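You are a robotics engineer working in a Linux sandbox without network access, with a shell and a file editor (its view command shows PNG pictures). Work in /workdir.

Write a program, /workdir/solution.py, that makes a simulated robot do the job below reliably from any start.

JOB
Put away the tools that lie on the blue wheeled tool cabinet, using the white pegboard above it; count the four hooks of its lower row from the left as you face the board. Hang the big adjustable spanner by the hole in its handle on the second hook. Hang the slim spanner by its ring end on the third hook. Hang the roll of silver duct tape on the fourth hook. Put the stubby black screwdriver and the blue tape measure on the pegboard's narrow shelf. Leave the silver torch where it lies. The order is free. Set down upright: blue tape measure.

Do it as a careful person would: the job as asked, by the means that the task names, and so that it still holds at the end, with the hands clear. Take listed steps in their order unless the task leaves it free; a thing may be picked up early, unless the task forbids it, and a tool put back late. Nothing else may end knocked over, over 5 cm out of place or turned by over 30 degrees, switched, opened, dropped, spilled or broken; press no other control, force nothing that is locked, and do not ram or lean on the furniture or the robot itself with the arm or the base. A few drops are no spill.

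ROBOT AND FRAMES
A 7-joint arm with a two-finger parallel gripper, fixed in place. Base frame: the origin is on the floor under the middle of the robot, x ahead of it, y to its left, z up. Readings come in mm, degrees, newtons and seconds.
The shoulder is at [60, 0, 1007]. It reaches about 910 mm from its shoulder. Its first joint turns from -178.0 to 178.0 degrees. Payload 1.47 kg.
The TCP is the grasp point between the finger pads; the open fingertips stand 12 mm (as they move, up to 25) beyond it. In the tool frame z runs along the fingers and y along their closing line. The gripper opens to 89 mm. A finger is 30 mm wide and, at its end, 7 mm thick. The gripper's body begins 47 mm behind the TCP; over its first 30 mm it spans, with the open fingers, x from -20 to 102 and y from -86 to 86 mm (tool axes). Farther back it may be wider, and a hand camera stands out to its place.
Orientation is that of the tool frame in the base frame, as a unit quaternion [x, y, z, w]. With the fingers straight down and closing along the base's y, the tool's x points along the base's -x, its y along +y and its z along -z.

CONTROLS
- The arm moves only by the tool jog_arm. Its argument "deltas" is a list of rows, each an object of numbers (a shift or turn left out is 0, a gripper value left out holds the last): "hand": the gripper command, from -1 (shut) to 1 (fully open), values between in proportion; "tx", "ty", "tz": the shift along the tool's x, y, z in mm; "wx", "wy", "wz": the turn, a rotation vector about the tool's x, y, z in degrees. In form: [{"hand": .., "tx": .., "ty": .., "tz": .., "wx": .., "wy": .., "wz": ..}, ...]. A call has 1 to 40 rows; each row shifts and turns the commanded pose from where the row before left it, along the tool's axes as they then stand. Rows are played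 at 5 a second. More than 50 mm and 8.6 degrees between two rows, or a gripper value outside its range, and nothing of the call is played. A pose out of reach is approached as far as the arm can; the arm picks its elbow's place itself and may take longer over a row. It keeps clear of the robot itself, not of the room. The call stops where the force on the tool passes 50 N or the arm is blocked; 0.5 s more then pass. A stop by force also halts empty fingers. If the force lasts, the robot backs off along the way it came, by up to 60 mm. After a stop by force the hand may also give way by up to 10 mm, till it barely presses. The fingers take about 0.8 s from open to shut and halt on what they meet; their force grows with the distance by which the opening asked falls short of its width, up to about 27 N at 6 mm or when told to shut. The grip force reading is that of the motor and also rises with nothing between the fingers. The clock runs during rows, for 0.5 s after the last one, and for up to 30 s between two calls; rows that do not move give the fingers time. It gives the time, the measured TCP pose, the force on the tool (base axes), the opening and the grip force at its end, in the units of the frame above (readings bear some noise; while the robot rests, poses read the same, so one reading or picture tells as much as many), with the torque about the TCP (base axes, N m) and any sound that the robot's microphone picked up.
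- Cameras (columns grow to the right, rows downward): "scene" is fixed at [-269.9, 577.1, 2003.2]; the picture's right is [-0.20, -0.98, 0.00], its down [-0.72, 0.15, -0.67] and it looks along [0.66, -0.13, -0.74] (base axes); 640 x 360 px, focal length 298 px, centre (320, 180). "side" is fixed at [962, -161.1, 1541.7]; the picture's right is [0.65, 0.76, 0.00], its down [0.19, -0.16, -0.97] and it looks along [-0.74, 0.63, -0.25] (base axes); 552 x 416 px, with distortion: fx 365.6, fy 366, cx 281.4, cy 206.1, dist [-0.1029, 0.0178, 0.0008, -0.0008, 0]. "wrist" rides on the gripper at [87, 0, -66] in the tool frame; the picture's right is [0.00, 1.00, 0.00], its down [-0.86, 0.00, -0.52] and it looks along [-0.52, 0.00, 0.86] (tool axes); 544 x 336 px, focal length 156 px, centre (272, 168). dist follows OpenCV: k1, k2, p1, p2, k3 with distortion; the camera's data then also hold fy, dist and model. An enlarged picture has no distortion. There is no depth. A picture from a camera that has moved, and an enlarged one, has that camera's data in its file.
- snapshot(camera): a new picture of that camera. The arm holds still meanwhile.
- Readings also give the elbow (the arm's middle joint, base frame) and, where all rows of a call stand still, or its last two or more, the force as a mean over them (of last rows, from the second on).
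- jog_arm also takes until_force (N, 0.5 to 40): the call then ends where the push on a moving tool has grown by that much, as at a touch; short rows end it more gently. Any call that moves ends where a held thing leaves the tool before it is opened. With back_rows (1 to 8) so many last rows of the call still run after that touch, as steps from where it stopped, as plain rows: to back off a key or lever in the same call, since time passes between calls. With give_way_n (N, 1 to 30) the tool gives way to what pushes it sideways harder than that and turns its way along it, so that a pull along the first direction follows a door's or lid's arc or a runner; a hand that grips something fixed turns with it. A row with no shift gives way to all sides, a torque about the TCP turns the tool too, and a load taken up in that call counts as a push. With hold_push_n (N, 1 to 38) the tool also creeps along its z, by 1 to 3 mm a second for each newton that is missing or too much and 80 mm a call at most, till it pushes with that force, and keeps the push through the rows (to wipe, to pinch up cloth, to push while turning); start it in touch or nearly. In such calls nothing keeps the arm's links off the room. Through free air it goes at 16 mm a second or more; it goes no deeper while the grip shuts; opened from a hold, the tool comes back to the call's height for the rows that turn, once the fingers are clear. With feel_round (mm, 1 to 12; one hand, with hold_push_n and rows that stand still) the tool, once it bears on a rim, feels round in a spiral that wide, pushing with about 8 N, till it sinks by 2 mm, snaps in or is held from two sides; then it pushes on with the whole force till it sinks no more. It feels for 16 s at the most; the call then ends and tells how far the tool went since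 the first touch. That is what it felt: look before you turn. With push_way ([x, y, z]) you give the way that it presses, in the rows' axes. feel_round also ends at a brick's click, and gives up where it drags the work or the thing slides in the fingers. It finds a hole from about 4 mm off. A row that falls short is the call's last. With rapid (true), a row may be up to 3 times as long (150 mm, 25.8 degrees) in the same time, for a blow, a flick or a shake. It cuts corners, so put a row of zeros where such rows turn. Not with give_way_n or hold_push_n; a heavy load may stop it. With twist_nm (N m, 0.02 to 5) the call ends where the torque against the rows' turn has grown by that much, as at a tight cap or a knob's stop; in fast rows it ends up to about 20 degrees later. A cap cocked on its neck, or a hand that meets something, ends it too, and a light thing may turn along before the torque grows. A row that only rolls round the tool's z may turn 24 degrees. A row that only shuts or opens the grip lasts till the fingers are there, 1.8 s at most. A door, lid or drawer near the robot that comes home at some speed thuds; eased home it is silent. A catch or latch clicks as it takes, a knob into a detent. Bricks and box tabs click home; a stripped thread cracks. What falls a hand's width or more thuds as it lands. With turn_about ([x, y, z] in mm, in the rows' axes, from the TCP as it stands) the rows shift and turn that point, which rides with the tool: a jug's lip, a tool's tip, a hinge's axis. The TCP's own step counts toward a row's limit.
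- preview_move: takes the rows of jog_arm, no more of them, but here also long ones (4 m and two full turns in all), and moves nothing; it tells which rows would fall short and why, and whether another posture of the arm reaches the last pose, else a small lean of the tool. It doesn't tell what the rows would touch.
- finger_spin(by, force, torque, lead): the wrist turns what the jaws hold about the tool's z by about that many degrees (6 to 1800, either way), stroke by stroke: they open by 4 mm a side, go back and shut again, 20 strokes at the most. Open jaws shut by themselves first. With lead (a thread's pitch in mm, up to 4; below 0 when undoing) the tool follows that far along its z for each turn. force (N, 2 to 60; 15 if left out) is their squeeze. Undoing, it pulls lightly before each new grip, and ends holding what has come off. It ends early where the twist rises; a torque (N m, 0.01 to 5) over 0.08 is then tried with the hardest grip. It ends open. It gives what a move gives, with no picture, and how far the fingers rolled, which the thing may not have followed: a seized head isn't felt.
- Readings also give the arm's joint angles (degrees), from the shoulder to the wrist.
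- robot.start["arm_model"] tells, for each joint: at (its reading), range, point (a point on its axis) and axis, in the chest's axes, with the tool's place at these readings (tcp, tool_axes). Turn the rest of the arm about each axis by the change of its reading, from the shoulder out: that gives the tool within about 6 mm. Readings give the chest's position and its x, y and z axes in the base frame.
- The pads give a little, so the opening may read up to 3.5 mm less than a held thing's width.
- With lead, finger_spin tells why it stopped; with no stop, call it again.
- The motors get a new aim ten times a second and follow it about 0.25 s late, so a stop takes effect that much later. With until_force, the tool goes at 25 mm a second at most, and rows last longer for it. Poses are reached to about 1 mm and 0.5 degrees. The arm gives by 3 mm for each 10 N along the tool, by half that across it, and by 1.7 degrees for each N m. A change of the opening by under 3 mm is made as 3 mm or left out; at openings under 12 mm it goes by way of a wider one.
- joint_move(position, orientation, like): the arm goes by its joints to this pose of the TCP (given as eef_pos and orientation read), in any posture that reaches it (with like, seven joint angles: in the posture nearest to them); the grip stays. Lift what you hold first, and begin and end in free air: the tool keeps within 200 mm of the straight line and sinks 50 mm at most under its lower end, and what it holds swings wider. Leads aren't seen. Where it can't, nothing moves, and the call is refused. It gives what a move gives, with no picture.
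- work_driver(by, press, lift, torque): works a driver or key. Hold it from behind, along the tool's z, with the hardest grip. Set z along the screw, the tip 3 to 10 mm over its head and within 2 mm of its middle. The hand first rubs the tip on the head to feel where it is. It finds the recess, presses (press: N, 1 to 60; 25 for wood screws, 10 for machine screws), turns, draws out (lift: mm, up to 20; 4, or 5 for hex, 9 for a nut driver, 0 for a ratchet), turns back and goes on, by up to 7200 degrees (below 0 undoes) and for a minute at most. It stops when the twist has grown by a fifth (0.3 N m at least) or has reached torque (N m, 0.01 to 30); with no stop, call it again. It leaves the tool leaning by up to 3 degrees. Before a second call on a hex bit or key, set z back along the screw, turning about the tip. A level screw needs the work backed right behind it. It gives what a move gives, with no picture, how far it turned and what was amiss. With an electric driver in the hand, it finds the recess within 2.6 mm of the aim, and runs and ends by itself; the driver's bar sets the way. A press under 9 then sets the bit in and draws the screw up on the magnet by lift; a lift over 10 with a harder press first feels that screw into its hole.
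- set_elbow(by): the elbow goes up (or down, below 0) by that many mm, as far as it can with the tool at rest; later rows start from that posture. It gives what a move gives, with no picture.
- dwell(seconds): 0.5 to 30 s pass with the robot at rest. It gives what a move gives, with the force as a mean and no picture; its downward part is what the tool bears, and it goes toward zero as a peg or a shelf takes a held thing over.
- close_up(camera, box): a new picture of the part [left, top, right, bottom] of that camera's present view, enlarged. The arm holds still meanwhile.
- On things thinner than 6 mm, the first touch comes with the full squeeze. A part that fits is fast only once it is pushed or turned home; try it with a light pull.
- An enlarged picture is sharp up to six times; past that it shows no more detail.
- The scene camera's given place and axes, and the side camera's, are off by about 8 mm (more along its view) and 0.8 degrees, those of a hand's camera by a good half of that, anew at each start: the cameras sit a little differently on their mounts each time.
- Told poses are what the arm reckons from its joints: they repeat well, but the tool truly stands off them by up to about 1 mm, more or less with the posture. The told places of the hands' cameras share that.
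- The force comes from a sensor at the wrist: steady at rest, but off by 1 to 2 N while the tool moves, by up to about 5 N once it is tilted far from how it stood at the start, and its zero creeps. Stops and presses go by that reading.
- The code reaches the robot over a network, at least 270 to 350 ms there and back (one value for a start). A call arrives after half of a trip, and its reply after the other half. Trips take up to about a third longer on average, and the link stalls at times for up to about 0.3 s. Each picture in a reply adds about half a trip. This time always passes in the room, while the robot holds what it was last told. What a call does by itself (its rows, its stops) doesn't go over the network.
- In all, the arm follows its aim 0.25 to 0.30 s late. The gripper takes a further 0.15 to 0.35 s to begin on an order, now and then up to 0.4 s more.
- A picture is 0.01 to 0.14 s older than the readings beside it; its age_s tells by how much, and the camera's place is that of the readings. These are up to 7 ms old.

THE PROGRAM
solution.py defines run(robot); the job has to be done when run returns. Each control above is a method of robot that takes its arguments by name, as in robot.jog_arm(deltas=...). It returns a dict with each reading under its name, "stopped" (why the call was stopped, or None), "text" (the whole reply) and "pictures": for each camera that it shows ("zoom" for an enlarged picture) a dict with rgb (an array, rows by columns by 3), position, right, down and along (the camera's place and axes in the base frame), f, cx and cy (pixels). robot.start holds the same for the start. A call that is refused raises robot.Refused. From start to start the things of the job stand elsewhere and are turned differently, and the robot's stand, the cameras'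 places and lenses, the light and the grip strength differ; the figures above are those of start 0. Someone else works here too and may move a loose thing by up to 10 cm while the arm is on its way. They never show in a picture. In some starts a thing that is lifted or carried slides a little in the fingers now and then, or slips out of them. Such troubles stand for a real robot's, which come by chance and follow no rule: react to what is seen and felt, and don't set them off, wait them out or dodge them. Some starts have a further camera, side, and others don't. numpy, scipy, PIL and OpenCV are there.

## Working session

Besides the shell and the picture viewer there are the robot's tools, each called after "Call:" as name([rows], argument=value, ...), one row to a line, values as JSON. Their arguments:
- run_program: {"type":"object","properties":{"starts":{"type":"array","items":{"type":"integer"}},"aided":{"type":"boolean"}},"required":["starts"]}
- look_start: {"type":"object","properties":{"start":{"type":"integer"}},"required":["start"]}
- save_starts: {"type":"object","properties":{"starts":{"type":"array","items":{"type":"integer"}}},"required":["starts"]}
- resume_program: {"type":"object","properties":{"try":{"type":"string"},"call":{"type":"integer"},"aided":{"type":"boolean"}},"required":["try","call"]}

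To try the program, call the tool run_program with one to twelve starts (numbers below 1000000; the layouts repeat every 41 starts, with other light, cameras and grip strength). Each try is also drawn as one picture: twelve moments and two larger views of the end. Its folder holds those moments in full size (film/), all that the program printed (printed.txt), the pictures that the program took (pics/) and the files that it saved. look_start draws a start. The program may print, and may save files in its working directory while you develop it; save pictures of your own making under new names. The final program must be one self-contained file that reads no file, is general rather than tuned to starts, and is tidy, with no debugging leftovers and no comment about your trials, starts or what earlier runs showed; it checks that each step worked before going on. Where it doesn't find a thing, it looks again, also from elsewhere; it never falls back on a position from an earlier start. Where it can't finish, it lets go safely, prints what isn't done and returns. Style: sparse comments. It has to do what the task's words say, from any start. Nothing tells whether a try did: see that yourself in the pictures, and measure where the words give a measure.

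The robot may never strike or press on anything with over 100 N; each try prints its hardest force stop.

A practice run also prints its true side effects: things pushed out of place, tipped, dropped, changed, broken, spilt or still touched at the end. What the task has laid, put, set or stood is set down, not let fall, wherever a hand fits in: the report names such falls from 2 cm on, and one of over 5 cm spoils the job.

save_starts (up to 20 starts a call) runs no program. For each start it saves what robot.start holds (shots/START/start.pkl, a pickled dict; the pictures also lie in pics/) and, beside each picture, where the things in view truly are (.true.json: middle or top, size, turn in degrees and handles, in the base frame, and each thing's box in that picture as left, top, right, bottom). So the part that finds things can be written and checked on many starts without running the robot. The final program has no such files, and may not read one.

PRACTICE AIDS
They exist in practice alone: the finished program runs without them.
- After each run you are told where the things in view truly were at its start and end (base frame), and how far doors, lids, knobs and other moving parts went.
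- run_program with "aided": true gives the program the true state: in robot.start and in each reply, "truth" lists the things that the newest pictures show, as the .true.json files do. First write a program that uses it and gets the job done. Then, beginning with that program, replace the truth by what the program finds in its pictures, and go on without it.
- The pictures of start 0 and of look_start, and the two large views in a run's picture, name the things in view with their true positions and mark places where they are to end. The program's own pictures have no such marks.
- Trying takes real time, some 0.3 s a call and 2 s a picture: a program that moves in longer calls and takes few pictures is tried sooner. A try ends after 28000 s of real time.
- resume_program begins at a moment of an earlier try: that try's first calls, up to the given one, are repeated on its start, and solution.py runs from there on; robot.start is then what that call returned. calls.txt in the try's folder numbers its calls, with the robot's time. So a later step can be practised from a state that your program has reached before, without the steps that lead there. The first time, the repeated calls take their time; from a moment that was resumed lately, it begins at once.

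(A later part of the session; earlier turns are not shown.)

```bash
cd /workdir/dev; cat src/10_head.py src/20_arm.py
```

```text
"""Put the tools on the cabinet away on the pegboard.

Work is done in a room frame: x runs right along the board, y into the board
(its face is y = 0) and z up from the floor. Lengths are in mm, angles in degrees.
"""
import copy
from collections import namedtuple

import cv2
import numpy as np
from scipy import ndimage
from scipy.optimize import least_squares
from scipy.spatial.transform import Rotation

X, Y, Z = np.eye(3)
inv = np.linalg.inv
rng = np.random.default_rng(0)

MAT = 960.0
CABINET, CABINET_Y = np.array([337.0, 226.0]), -208.0
RIM_WIDTH, RIM_HEIGHT = 6.5, 12.0
PEG_PITCH = 25.4
SHELF_Y, SHELF_Z, SHELF_DEPTH = -47.0, 1228.0, 86.0
HOOK_XS = PEG_PITCH * np.array([-14.5, -4.5, 4.5, 14.5])
HOOK_REACH, HOOK_RISE, TIP_LENGTH = 74.0, 9.8, 19.5
TIP_WAY = np.array([0, -0.438, 0.899])


class Trouble(Exception):
    """A step did not work out."""


class Lost(Trouble):
    """The carried thing has left the fingers."""


class Regrip(Trouble):
    """The carried thing has to be laid down and taken anew."""


class Moved(Trouble):
    """The things on the mat are not where they were seen."""


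# ---------------------------------------------------------------- geometry

def unit(v):
    v = np.asarray(v, float)
    return v / np.maximum(np.linalg.norm(v, axis=-1, keepdims=True), 1e-9)


def frame(p=(0, 0, 0), R=np.eye(3)):
    p, R = np.asarray(p, float), np.asarray(R, float)
    T = np.zeros(np.broadcast_shapes(p.shape[:-1], R.shape[:-2]) + (4, 4))
    T[..., :3, :3], T[..., :3, 3], T[..., 3, 3] = R, p, 1
    return T


def spin(axis, angle):
    a = np.radians(angle)
    i, j = (axis + 1) % 3, (axis + 2) % 3
    R = np.zeros(np.shape(a) + (3, 3))
    R[..., axis, axis] = 1
    R[..., i, i] = R[..., j, j] = np.cos(a)
    R[..., j, i], R[..., i, j] = np.sin(a), -np.sin(a)
    return R


def turn(axis, angle):
    return frame(R=spin(axis, angle))


def twist(v):
    """Frames from rows of a shift and a rotation vector."""
    v = np.asarray(v, float)
    return frame(v[..., :3], Rotation.from_rotvec(v[..., 3:], degrees=True).as_matrix())


def untwist(T):
    return np.r_[T[:3, 3], Rotation.from_matrix(T[:3, :3]).as_rotvec(degrees=True)]


def apart(A, B):
    """Distance and angle between two poses."""
    d = untwist(inv(A) @ B)
    return np.linalg.norm(d[:3]), np.linalg.norm(d[3:])


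def axes(z, x):
    z = unit(z)
    x = unit(x - np.dot(x, z) * z)
    return np.stack([x, np.cross(z, x), z], 1)


def moved(T, points):
    return np.asarray(points, float) @ np.swapaxes(T[..., :3, :3], -1, -2) + T[..., None, :3, 3]


def at(T, point):
    return T[..., :3, :3] @ np.asarray(point, float) + T[..., :3, 3]


def between(A, B, step, angle):
    """Poses from after A up to B, no more than a step or an angle apart."""
    d = untwist(inv(A) @ B)
    n = int(np.ceil(max(np.linalg.norm(d[:3]) / step, np.linalg.norm(d[3:]) / angle, 1e-6)))
    return list(A @ twist(np.arange(1, n + 1)[:, None] / n * d))


def heading(v):
    return np.degrees(np.arctan2(v[1], v[0]))


def grid(*ranges):
    return np.stack(np.meshgrid(*ranges, indexing="ij"), -1).reshape(-1, len(ranges)).astype(float)


def level(T, z):
    return frame((*T[:2, 3], z), spin(2, heading(T[:, 0])))


def block(low, high):
    """An obstacle: middle, half sizes, yaw and corner radius in plan."""
    low, high = np.array(low, float), np.array(high, float)
    return np.r_[(low + high) / 2, (high - low) / 2, 0, 0]


def gaps(balls, blocks):
    """For each ball (x, y, z, radius), its distance from the nearest block."""
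    bx, by, bz, radius = np.moveaxis(balls, -1, 0).astype(np.float32, order="C")
    best = np.full_like(bx, 1e6)
    for x, y, z, hx, hy, hz, yaw, r in np.array(blocks, np.float32):
        c, s = np.cos(np.radians(yaw)), np.sin(np.radians(yaw))
        dx, dy = (c * (bx - x) + s * (by - y), c * (by - y) - s * (bx - x)) if yaw else (bx - x, by - y)
        plan = np.maximum(np.abs(dx) - (hx - r), 0) ** 2 + np.maximum(np.abs(dy) - (hy - r), 0) ** 2
        if r:
            plan = np.maximum(np.sqrt(plan) - r, 0) ** 2
        best = np.minimum(best, plan + np.maximum(np.abs(bz - z) - hz, 0) ** 2)
    return np.sqrt(best) - radius


def padded(points, margin):
    return (np.asarray(points)[:, None] + grid(*[(-margin, margin)] * 3)).reshape(-1, 3)


def carried(T, balls):
    p = moved(T, balls[:, :3])
    return np.concatenate([p, np.broadcast_to(balls[:, 3:], p.shape[:-1] + (1,))], -1)


# ---------------------------------------------------------------- the arm

SHOULDER = np.array([60.0, 0, 1007])
UPPER, FORE, WRIST = np.array([[52.5, 0, 293], [-77.5, 0, 342.5], [-76, 0, 246.8]])
FLIP = np.diag([-1.0, -1, 1])
OPEN = 88.9
ROW_KEYS = ("tx", "ty", "tz", "wx", "wy", "wz")
CRAMPED = "no room for the arm"
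MAST = [block((-140, 130, 700), (-60, 210, 1500)), block((-135, 80, 1495), (15, 260, 1595))]
COLUMN = [block((-10, -70, 600), (130, 70, 1070))]
UPPER_BALLS = np.array([[20, 0, 170, 70], [52, 0, 250, 62], [52, 45, 293, 62], [52, -45, 293, 62]], float)
FORE_BALLS = np.array([[-77, 0, z, 50] for z in (90, 150, 210)]
                      + [[0, -70, 0, 52], [-38, -80, 42, 46], [-77, -80, 90, 48], [-77, -40, 100, 48]], float)
YOKE_BALLS = np.array([[0, s * y, z, r] for s in (-1, 1) for y, z, r in ((35, -85, 42), (50, -40, 40), (48, 0, 44))], float)
WRIST_BALLS = np.array([[0, 0, 0, 48], [-40, 0, 10, 50], [-76, 0, -5, 50], [-76, 0, 35, 46]], float)
WRIST_SWING = np.array([[0, 0, -WRIST[2], 140]])


def finger_tip(width):
    """How far the fingertips stand beyond the TCP at an opening."""
    return np.sqrt(55.0 ** 2 - (35.5 - (OPEN - width) / 2) ** 2) - 30


def hand_balls(width):
    tip, w = finger_tip(width), width / 2
    side = [(x, w + 4, tip - z, 4) for x in (-11, 0, 11) for z in (4, 13)]
    side += [(x, w + 7, tip - z, 7) for x in (-8, 8) for z in (20, 33)]
    side += [(0, w + 13, tip - 47, 15), (0, 44 + 0.8 * w, -44 - 0.6 * w, 12), (0, 30 + w, -40 - 0.3 * w, 12),
             (0, 31, -69, 24), (0, 25, -100, 31), (0, 17, -135, 38), (-45, 8, -100, 21)]
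    middle = [(0, 0, -69, 24), (0, 0, -175, 41), (0, -45, -175, 14), (95, 0, -88, 24), (62, 0, -116, 14)]
    return np.array(side + [(x, -y, z, r) for x, y, z, r in side] + middle, float)


def links(q):
    """Frames of the upper arm, forearm, wrist yoke, wrist and tool in the base frame."""
    R3 = spin(2, q[..., 0]) @ spin(1, q[..., 1]) @ spin(2, q[..., 2])
    R4 = R3 @ spin(1, q[..., 3])
    R5 = R4 @ spin(2, q[..., 4])
    R6 = R5 @ spin(1, q[..., 5])
    elbow = SHOULDER + R3 @ UPPER
    wrist = elbow + R4 @ FORE
    return (frame(SHOULDER, R3), frame(elbow, R4), frame(wrist, R5), frame(wrist, R6),
            frame(wrist + R6 @ WRIST, R6 @ spin(2, q[..., 6]) @ FLIP))


def solve(T, limits):
    """Joint angles that give a tool pose, sampled over the last joint."""
    q7 = np.arange(limits[6, 0], limits[6, 1], 2.0)
    R6 = T[:3, :3] @ FLIP @ spin(2, -q7)
    wrist = T[:3, 3] - SHOULDER - R6 @ WRIST
    a, b = np.linalg.norm(UPPER), np.linalg.norm(FORE)
    bend = ((wrist ** 2).sum(1) - a * a - b * b) / (2 * a * b)
    q7, R6, wrist, bend = (v[np.abs(bend) < 0.985] for v in (q7, R6, wrist, bend))
    q4 = np.degrees(np.arccos(bend) + np.arctan2(UPPER[0], UPPER[2]) - np.arctan2(FORE[0], FORE[2]))
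    R4 = spin(1, q4)
    w, w3 = unit(wrist), unit(UPPER + R4 @ FORE)
    cone = (w3 * R4[:, :, 2]).sum(1)
    f3 = unit(R4[:, :, 2] - cone[:, None] * w3)
    lean = (R6[:, :, 1] * w).sum(1)
    e1 = unit(R6[:, :, 1] - lean[:, None] * w)
    swivel = -cone * lean / np.sqrt((1 - cone ** 2) * (1 - lean ** 2) + 1e-12)
    found = []
    for side in (1, -1):
        f = swivel[:, None] * e1 + side * np.sqrt(np.clip(1 - swivel ** 2, 0, 1))[:, None] * np.cross(w, e1)
        R3 = np.stack([w, f, np.cross(w, f)], 2) @ np.stack([w3, f3, np.cross(w3, f3)], 1)
        M = np.swapaxes(R3 @ R4, 1, 2) @ R6
        for s in (1, -1):
            q = np.degrees([np.arctan2(s * R3[:, 1, 2], s * R3[:, 0, 2]), s * np.arccos(np.clip(R3[:, 2, 2], -1, 1)),
                            np.arctan2(s * R3[:, 2, 1], -s * R3[:, 2, 0]), np.radians(q4),
                            np.arctan2(-M[:, 0, 1], M[:, 1, 1]), np.arctan2(-M[:, 2, 0], M[:, 2, 2]), np.radians(q7)])
            found.append(q.T[np.abs(swivel) < 1])
    q = np.concatenate(found)
    return q[((q > limits[:, 0]) & (q < limits[:, 1])).all(1)]


def follow(q, poses, stops):
    """The postures along tool poses, as the robot turns its joints as little as it can."""
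    track = []
    for T in np.repeat(poses, 2, 0):
        upper, fore, yoke, wrist, tool = links(q)
        shafts = np.stack([0 * q[..., :3] + Z, spin(2, q[..., 0])[..., 1], upper[..., :3, 2], fore[..., :3, 1],
                           yoke[..., :3, 2], wrist[..., :3, 1], tool[..., :3, 2]], -2)
        levers = tool[..., None, :3, 3] - np.stack([upper, upper, upper, fore, yoke, wrist, tool], -3)[..., :3, 3]
        effect = np.concatenate([np.cross(shafts, levers) / 300, shafts], -1)
        miss = np.concatenate([(T - tool)[..., :3, 3] / 300, np.cross(tool[..., :3, :3], T[:3, :3], axis=-2).sum(-1) / 2], -1)
        for _ in range(2):
            step = np.degrees(effect @ np.linalg.solve(np.swapaxes(effect, -1, -2) @ effect + 1e-4 * np.eye(6), miss[..., None]))[..., 0]
            effect = effect * np.where(step > 0, q < stops[:, 1], q > stops[:, 0])[..., None]
        q = np.clip(q + step / np.maximum(np.abs(step).max(-1, keepdims=True) / 20, 1), *stops.T)
        track.append(q)
    return np.array(track[1::2])


def shortened(path, passable):
    for _ in range(80):
        if len(path) == 2:
            break
        i = rng.integers(1, len(path) - 1)
        q = path[i] + rng.random(7) * 0.6 * ((path[i - 1] + path[i + 1]) / 2 - path[i])
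        if passable(path[i - 1], path[i + 1]):
            del path[i]
        elif passable(path[i - 1], q) and passable(q, path[i + 1]):
            path[i] = q
    return path


def arm_balls(q):
    return np.concatenate([carried(T, b) for T, b in zip(links(q), (UPPER_BALLS, FORE_BALLS, YOKE_BALLS, WRIST_BALLS))], -2)


def own_gap(q):
    balls = arm_balls(q)
    return np.minimum(gaps(balls, MAST).min(-1), gaps(balls[..., len(UPPER_BALLS) + len(FORE_BALLS):, :], COLUMN).min(-1))


class Arm:
    """Moves the robot in the room frame, clear of the blocks, and on long ways also of the fences."""

    def __init__(self, robot):
        self.robot, self.reading = robot, robot.start
        self.stops = np.array(robot.start["arm_model"]["range"], float)
        self.limits = self.stops + [8, -8]
        self.room = np.eye(4)
        self.blocks, self.fences = [], []
        self.load = None
        self.held_width = None

    @property
    def pose(self):
        R = Rotation.from_quat(self.reading["orientation"]).as_matrix()
        return inv(self.room) @ frame(self.reading["eef_pos"], R)

    @property
    def joints(self):
        return np.array(self.reading["joint angles"], float)

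    @property
    def width(self):
        return self.reading["width"]

    @property
    def force(self):
        return self.room[:3, :3].T @ np.array(self.reading.get("mean force", self.reading["contact_force"]))

    def tool_balls(self, width=None, load=None):
        balls = hand_balls(self.width if width is None else width)
        load = self.load if load is None else load
        return balls if load is None else np.vstack([balls, load])

    def arm_gap(self, q, blocks):
        balls = arm_balls(q)
        balls[..., :3] = moved(inv(self.room), balls[..., :3])
        return gaps(balls, blocks).min(-1)

    def margins(self, q):
        """How far postures keep from the robot itself, the blocks and the fences, and how well a load keeps over the mat."""
        tool, balls = links(q)[4], self.tool_balls()
        own = np.min([own_gap(q), gaps(carried(tool, balls), MAST + COLUMN).min(-1) - 20,
                      4 * (150 - q[..., 3]), 4 * (160 - q[..., 5])], 0)
        tool = inv(self.room) @ tool
        room = [np.minimum(gaps(carried(tool, balls), b).min(-1), self.arm_gap(q, b)) for b in (self.blocks, self.fences)]
        x, y, z = np.moveaxis(tool[..., :3, 3], -1, 0)
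        edge = np.min([CABINET[0] - np.abs(x), y - CABINET_Y + CABINET[1], MAT + 500 - z], 0)
        return np.stack([own, *room, edge + 1e3 * (self.load is None)], -1)

    def strain(self, q):
        """A cost for postures with a low elbow, a stretched arm, a straight wrist or a joint near its stop."""
        room = np.minimum(q - self.limits[:, 0], self.limits[:, 1] - q)
        return (np.clip(25 - room, 0, None).sum(-1) * 3 + np.clip(np.abs(q[..., 3] - 90) - 30, 0, None) * 3
                + np.clip(18 - np.abs(q[..., 5]), 0, None) * 2 + (1300 - links(q)[1][..., 2, 3]) * 0.5)

    def handy_postures(self, T, blocks):
        q = solve(T, self.limits)
        q = q[np.unique(np.round(q / 25), axis=0, return_index=True)[1]]
        q = q[np.minimum(own_gap(q), self.arm_gap(q, blocks)) > 8]
        return q[np.argsort(self.strain(q))[:60]]

    def postures(self, poses, blocks, bound=1e4):
        """Postures to begin a way through the poses in, and their costs, which take in those of the postures near by."""
        poses = self.room @ np.array(poses[:1] + [T for a, b in zip(poses, poses[1:]) for T in between(a, b, 30, 3)])
        for T in (poses[-1], poses[0]):
            q = self.handy_postures(T, blocks)
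            if not len(q) or self.strain(q[0]) > bound:
                return q[:0], np.zeros(0)
        track = follow(q, poses, self.stops)
        miss = (np.abs(links(track)[4] - poses[:, None]) * (100, 100, 100, 1)).max((2, 3))
        track = track[::-2]
        gap = np.minimum(own_gap(track), self.arm_gap(track, blocks)).min(0)
        good = (gap > 8) & (miss.max(0) < 10) & (miss[-1] < 2)
        cost = self.strain(track).max(0) + np.clip(50 - gap, 0, None) * 2 + 200 * ~good
        weight = np.exp(-((q[good, None] - q) ** 2).sum(2) / 40 ** 2)
        return q[good], weight @ cost / weight.sum(1)

    def route(self, goal):
        """Postures that lead to the goal, by growing a tree from each end."""
        ends = np.array([self.joints, goal])
        slack, need = self.margins(ends) - 1, np.full(4, 25.0)

        def advance(a, b):
            q = np.linspace(a, b, int(np.abs(b - a).max() / 2) + 2)
            floor = (slack + 0.5 * np.abs(q[:, None] - ends).max(2, keepdims=True)).min(1)
            bad = (self.margins(q) < np.minimum(floor, need)).any(1)
            return q[int(0.8 * bad.argmax())] if bad.any() else b

        trees = [[ends[0]]], [[ends[1]]]
        for n in range(600):
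            need[3] = 25 - max(n - 200, 0) / 2
            aim = np.clip(ends[0] + rng.random() * (goal - ends[0]) + rng.normal(0, 15 + n / 8, 7), *self.limits.T) if n else goal
            for tree in trees if n % 2 else trees[::-1]:
                path = min(tree, key=lambda p: np.linalg.norm(p[-1] - aim))
                tree.append(path + [advance(path[-1], aim)])
                met, aim = tree[-1][-1] is aim, tree[-1][-1]
            if met:
                return shortened(trees[0][-1] + trees[1][-1][-2::-1], lambda a, b: advance(a, b) is b)
        raise Trouble("no clear way for the arm")

    def take(self, reply):
        self.reading = reply
        if self.load is not None and (self.width < self.held_width * 0.55 or "left the tool" in (reply["stopped"] or "")):
            self.held_width = self.load = None
            raise Lost("it slipped out of the fingers")
        return reply["stopped"]

    def nearest(self, postures, costs):
        return postures[(costs + np.linalg.norm(postures - self.joints, axis=1)).argmin()]

    def travel(self, goals, costs):
        """Go to the tool pose that the postures share, planning anew if the elbow goes its own way."""
        target = inv(self.room) @ links(goals[0])[4]
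        stuck = 0
        for _ in range(14):
            way = self.route(self.nearest(goals, costs))
            dense = np.concatenate([np.linspace(a, b, int(np.abs(b - a).max()) + 2)[1:] for a, b in zip(way, way[1:])])
            poses = inv(self.room) @ links(dense)[4]
            step, angle = (40, 8) if self.load is None else (25, 6)
            rows, last = [], self.pose
            for i in range(len(poses)):
                ahead = apart(last, poses[min(i + 1, len(poses) - 1)])
                if i == len(poses) - 1 or ahead[0] > step or ahead[1] > angle:
                    rows.append(i)
                    last = poses[i]
            for n in range(0, len(rows), 12):
                leg = rows[n:n + 12]
                stop = self.jog(poses[leg], 49, 8.5)
                if stop and "force" in stop:
                    raise Trouble(f"the arm was stopped on its way ({stop})")
                self.raise_elbow(dense[leg[-1]])
                if not self.is_at(poses[leg[-1]]):
                    stuck += 1
                    if stuck > 1:
                        self.repose(dense[leg[-1]])
                    break
                if leg[-1] != rows[-1] and np.abs(self.joints - dense[leg[-1]]).max() > 30:
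                    break
            if self.is_at(target):
                return
        raise Trouble("the arm does not get there")

    def is_at(self, T):
        distance, angle = apart(self.pose, T)
        return distance < 5 and angle < 2.5

    def raise_elbow(self, q):
        """Bring the elbow up to where a posture has it, if the wrist has room to swing."""
        rise = links(q)[1][2, 3] - self.reading["elbow"][2]
        if rise > 40 and gaps(carried(self.pose, WRIST_SWING), self.blocks).min() > 0:
            self.take(self.robot.set_elbow(by=float(rise)))

    def repose(self, q):
        """Let the robot change to a posture by its joints, which is only safe in free air."""
        T = links(q)[4]
        if self.margins(np.array([q, self.joints]))[:, :3].min() > 70:
            try:
                self.take(self.robot.joint_move(position=T[:3, 3].tolist(), like=q.tolist(),
                                                orientation=Rotation.from_matrix(T[:3, :3]).as_quat().tolist()))
            except self.robot.Refused:
                pass

    def reach(self, poses):
        """Go to the handiest of several tool poses; earlier ones are preferred."""
        options = []
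        for rank, T in enumerate(poses):
            if gaps(carried(T, self.tool_balls()), self.blocks + self.fences).min() > 20:
                q, cost = self.postures([T], self.blocks + self.fences)
                if len(q):
                    options.append(((cost + np.linalg.norm(q - self.joints, axis=1)).min() + 6 * rank, q, cost))
        if not options:
            raise Trouble("a pose is out of reach")
        self.travel(*min(options, key=lambda o: o[0])[1:])

    def jog(self, poses, step=12.0, angle=4.0, keep=5.0, **options):
        """Go in straight lines through the poses while the arm keeps clear; returns why it stopped, if it did."""
        path = [self.pose]
        for T in poses:
            path += between(path[-1], T, step, angle)
        while len(path) > 1:
            gap = self.arm_gap(follow(self.joints, self.room @ np.array(path[:41]), self.stops), self.blocks)
            count = np.logical_and.accumulate(gap[1:] > min(keep, gap[0] - 1)).sum()
            if not count:
                return CRAMPED
            rows = [dict(zip(ROW_KEYS, untwist(inv(a) @ b).tolist())) for a, b in zip(path[:count], path[1:])]
            stop = self.take(self.robot.jog_arm(deltas=rows, **options))
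            if stop:
                return stop
            path = path[count:]
        return None

    def shift(self, v, **options):
        return self.jog([frame(v) @ self.pose], **options)

    def rest(self, seconds=0.5):
        self.take(self.robot.dwell(seconds=seconds))
        return self.force

    def set_width(self, width):
        self.take(self.robot.jog_arm(deltas=[{"hand": float(np.clip(2 * width / OPEN - 1, -1, 1))}]))
```

```bash
cd /workdir/dev; cat src/70_job.py
```

```text
# ---------------------------------------------------------------- the job

MOST_TRIES = 12


class Job(Scout):
    def __init__(self, robot):
        super().__init__(robot)
        self.tools = [t for kind in (Screwdriver, TapeMeasure, DuctTape, Spanner) for t in self.things if isinstance(t, kind)]
        self.hold = None
        self.way_out = []

    def hands(self, path):
        return [T @ self.hold for T in path]

    def held_pose(self):
        return self.arm.pose @ inv(self.hold)

    def set_hold(self, thing, pose):
        self.hold = inv(pose) @ self.arm.pose
        self.arm.load, self.arm.held_width = carried(inv(self.hold), thing.balls), self.arm.width

    def back_out(self):
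        way, self.way_out = self.way_out, []
        if way:
            self.arm.jog(way, step=5, until_force=20)

    def pick(self, thing, plan):
        arm, grip = self.arm, plan.grip
        self.keep_clear()
        arm.set_width(grip.opening)
        arm.travel(*plan.postures)
        self.confirm(thing)
        if thing.tries % 2:
            self.confirm_neighbours(thing)
        hand = thing.pose @ grip.pose
        if sweep([stand_off(hand), hand], hand_balls(grip.opening), self.blocks(thing)[1:]) < 0:
            raise Trouble("there is no room for the fingers")
        self.way_out = [stand_off(hand)]
        if arm.jog([stand_off(hand), hand], until_force=6):
            raise Moved("the hand met something on its way down")
        seen = refit(thing.edges, thing.pose, without([self.close_look(thing)], self.others(thing)),
                     (9, 9, 0, 0, 0, 9), True, frame(at(thing.pose, thing.middle)), 0.25)
        off = untwist(inv(seen.pose @ grip.pose) @ arm.pose)
        if seen.score < 0.15 < seen.sight or np.linalg.norm(off[:3]) > 6:
            raise Moved("it is not between the fingers")
        arm.set_width(0)
        if abs(arm.width - grip.width) > 6:
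            arm.set_width(grip.opening)
            raise Moved("the fingers did not close on it as they should")
        thing.pose = arm.pose @ inv(grip.pose @ twist(off * (1, 0, 1, 0, 1, 0)))
        if isinstance(thing, Spanner):
            seen = self.sight(thing, self.eyes.look(padded(moved(thing.pose, thing.telltale), 24)), 1.5)
            thing.pose = seen.pose if seen.score > 0.5 else thing.pose
        self.set_hold(thing, thing.pose)
        thing.pose, self.way_out = None, lifting(arm.pose)[1:]
        arm.jog(lifting(arm.pose))
        self.way_out = []

    def check_hold(self, thing):
        """Look how the thing sits in the fingers now; returns how far it has slid or turned."""
        arm, start, exact = self.arm, self.arm.pose, isinstance(thing, Spanner)
        for aside in (0, 60, -60) if exact else (0,):
            if aside:
                arm.jog([frame(aside * X) @ start], step=20)
            pose = self.held_pose()
            view = self.eyes.look(padded(moved(pose, thing.telltale), 28))
            seen = refit(thing.edges, pose, [view], (7, 0.6, 7, 0.7, 10, 0.7), exact, arm.pose, 0.05 if exact else 0.25)
            slid = max(apart(pose, seen.pose))
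            if seen.score > 0.65 if exact else seen.score > 0.5 and slid > 10:
                self.set_hold(thing, seen.pose)
                return slid
        return 0

    def present(self, thing, goals, planned=None):
        """Bring the held thing to where a goal's path begins, and give that path."""
        arm = self.arm
        for _ in range(4):
            held = thing, self.hold, arm.width, arm.joints
            path = planned and self.best_goal(*held, [(planned, 0)], 400)
            _, planned, postures = path if path and path[1] else self.best_goal(*held, goals)
            if planned is None:
                raise Regrip("it cannot go there as it is held")
            self.keep_clear()
            arm.travel(*postures)
            if self.check_hold(thing) < 5:
                return planned
        raise Regrip("it keeps sliding in the fingers")

    def lower(self, depth):
        """Go down gently till the held thing bears on something."""
        if not self.arm.shift((0, 0, -depth), step=1, until_force=3):
            raise Trouble("nothing takes its weight")

    def let_go(self, thing, pose, placed):
        arm = self.arm
        thing.pose, thing.placed, arm.load = pose, placed, None
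        arm.set_width(arm.width + LET_GO)
        self.way_out = [arm.pose @ frame((0, 0, -70)) if placed else stand_off(arm.pose)]
        self.back_out()

    def carry_in(self, path):
        """Take the held thing along a path to just over its end; a touch near a station shifts the rest."""
        arm, aside = self.arm, np.eye(4)
        self.way_out = [arm.pose]
        for hand in self.hands(path[1:-1]):
            if arm.jog([aside @ hand], until_force=5):
                short = (arm.pose - hand)[:3, 3] * (1, 1, 0)
                aside = frame(short + 2 * unit(short))
                if np.linalg.norm(short) > 12 or arm.jog([aside @ hand], until_force=5):
                    raise Trouble("it met something on the way to its place")
            self.way_out.insert(0, aside @ hand)
        arm.jog([frame((0, 0, 10)) @ aside @ path[-1] @ self.hold], step=4, until_force=4)

    def set_down(self, thing, goals, planned=None, placed=True):
        path = self.present(thing, goals, planned)
        self.carry_in(path)
        self.lower(26)
        pose = self.held_pose()
        if placed and pose[2, 3] > path[-1][2, 3] + 15:
            raise Trouble("it comes to rest too high")
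        self.let_go(thing, pose if placed and isinstance(thing, DuctTape) else level(pose, path[-1][2, 3]), placed)

    def thread(self, thing, path):
        """Lower a spanner's hole over the hook's tip, and feel that it has caught."""
        arm = self.arm
        over, through = self.hands(path[1:3])
        self.way_out = [frame((0, -70, -30)) @ over]
        if arm.jog([frame((0, -25, -5)) @ over], step=20) or arm.jog([over], until_force=4) or arm.jog([over]):
            raise Trouble("it met the hook too soon")
        self.way_out.insert(0, over)
        if arm.jog([through], step=2, until_force=3):
            raise Trouble("the hook's tip missed the hole")
        self.way_out.insert(0, through)
        if not arm.shift(path[2][:3, 0] * (thing.play + 4), step=1, until_force=2.5):
            raise Trouble("the hook does not hold it")
        arm.jog([through])

    def ease_along(self, path):
        """Follow a path on the hook, giving way where it binds; the last few degrees may be left to the spanner."""
        arm, relief = self.arm, np.zeros(3)
        free = arm.rest()
        for T in [T for a, b in zip(path, path[1:]) for T in between(a, b, 4, 9)]:
            for _ in range(4):
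                stop = arm.jog([frame(relief) @ T @ self.hold], step=2, angle=2.5, keep=35, until_force=6)
                if stop == CRAMPED and T[2, 0] < -0.9:
                    return
                push = arm.force - free
                if np.linalg.norm(push) > 3:
                    relief += unit(push) * min(0.12 * np.linalg.norm(push), 1)
                if not stop:
                    break
            else:
                raise Trouble("it binds on the hook")
            self.way_out.insert(0, arm.pose)

    def hang(self, thing, goals, planned):
        path = self.present(thing, goals, planned)
        self.thread(thing, path)
        self.ease_along(path[2:])
        self.lower(thing.play + 6)
        self.let_go(thing, self.held_pose(), True)

    def deliver(self, thing, planned):
        for _ in range(3):
            try:
                return (self.hang if isinstance(thing, Spanner) else self.set_down)(thing, thing.goals(self.hooks), planned)
            except (Lost, Regrip):
                raise
            except Trouble as trouble:
                print(f"{thing.name}: {trouble}")
                self.back_out()
        raise Regrip("it needs a new grip")

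    def choose(self):
        """The next move: in the usual order, unless a tool is hemmed in."""
        moves = []
        for thing in self.tools:
            if not thing.placed and thing.pose is not None and thing.tries < MOST_TRIES:
                moves.append(self.next_move(thing))
                if moves[-1].cost < (560 if isinstance(thing, ShelfThing) else 420):
                    return moves[-1]
        return min((move for move in moves if move.plan.grip), key=lambda move: move.cost, default=None)

    def put_away(self, move):
        thing = move.thing
        thing.tries += 1
        self.pick(thing, move.plan)
        if move.turning:
            return self.set_down(thing, self.mat_goals(thing), move.plan.goal, False)
        self.deliver(thing, move.plan.goal)
        if not self.is_in_place(thing) and not self.inspect(thing):
            thing.placed = False
            raise Moved("it did not stay in its place")

    def lay_down(self):
        """Lower whatever is held onto the freest part of the mat, just as it is held."""
        arm = self.arm
        load, arm.load = arm.load, None
        if load is None:
            return
        self.back_out()
        spots = grid(range(-220, 221, 40), range(-300, -139, 40), [MAT])
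        poses = frame(spots, arm.pose[:3, :3])
        room = np.minimum(gaps(carried(poses, arm.tool_balls(load=load)) * (1, 1, 0, 1) + (0, 0, MAT, 0), self.loose()).min(1), 40)
        down = poses[(room - 0.05 * np.linalg.norm(spots - arm.pose[:3, 3], axis=1)).argmax()]
        arm.jog([frame((0, 0, max(arm.pose[2, 3] - MAT, 130))) @ down], until_force=10)
        arm.jog([down], step=3, until_force=3)
        arm.set_width(arm.width + LET_GO)
        arm.jog([stand_off(arm.pose)], until_force=10)

    def recover(self, move, trouble):
        """Get back to an empty hand in free air, and find the things anew if they may have moved."""
        arm, thing = self.arm, move.thing
        try:
            if arm.load is not None:
                self.back_out()
                self.set_down(thing, self.mat_goals(thing), placed=False)
        except Trouble:
            self.lay_down()
        if thing.pose is None:
            arm.set_width(move.plan.grip.opening)
            self.way_out = [arm.pose @ frame((0, 0, -70))] if self.way_out else []
        self.back_out()
        if thing.pose is None or isinstance(trouble, Moved):
            self.survey()
        if thing.pose is None and not move.turning:
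            thing.pose = move.plan.goal[-1]
            thing.placed = self.inspect(thing)
            thing.pose = thing.pose if thing.placed else None

    def work(self):
        self.find_bearings()
        for _ in range(3):
            self.survey()
            while move := self.choose():
                try:
                    self.put_away(move)
                except Trouble as trouble:
                    print(f"{move.thing.name}: {trouble}")
                    self.recover(move, trouble)
            for thing in self.tools:
                thing.placed = thing.placed and self.inspect(thing)
            if all(thing.placed for thing in self.tools):
                return


def run(robot):
    job = Job(robot)
    try:
        job.work()
    except (Trouble, robot.Refused) as trouble:
        print(f"Stopped: {trouble}")
        job.lay_down()
    left = [thing.name for thing in job.tools if not thing.placed]
    print("Not done: " + ", ".join(left) if left else "All five tools are put away.")
```

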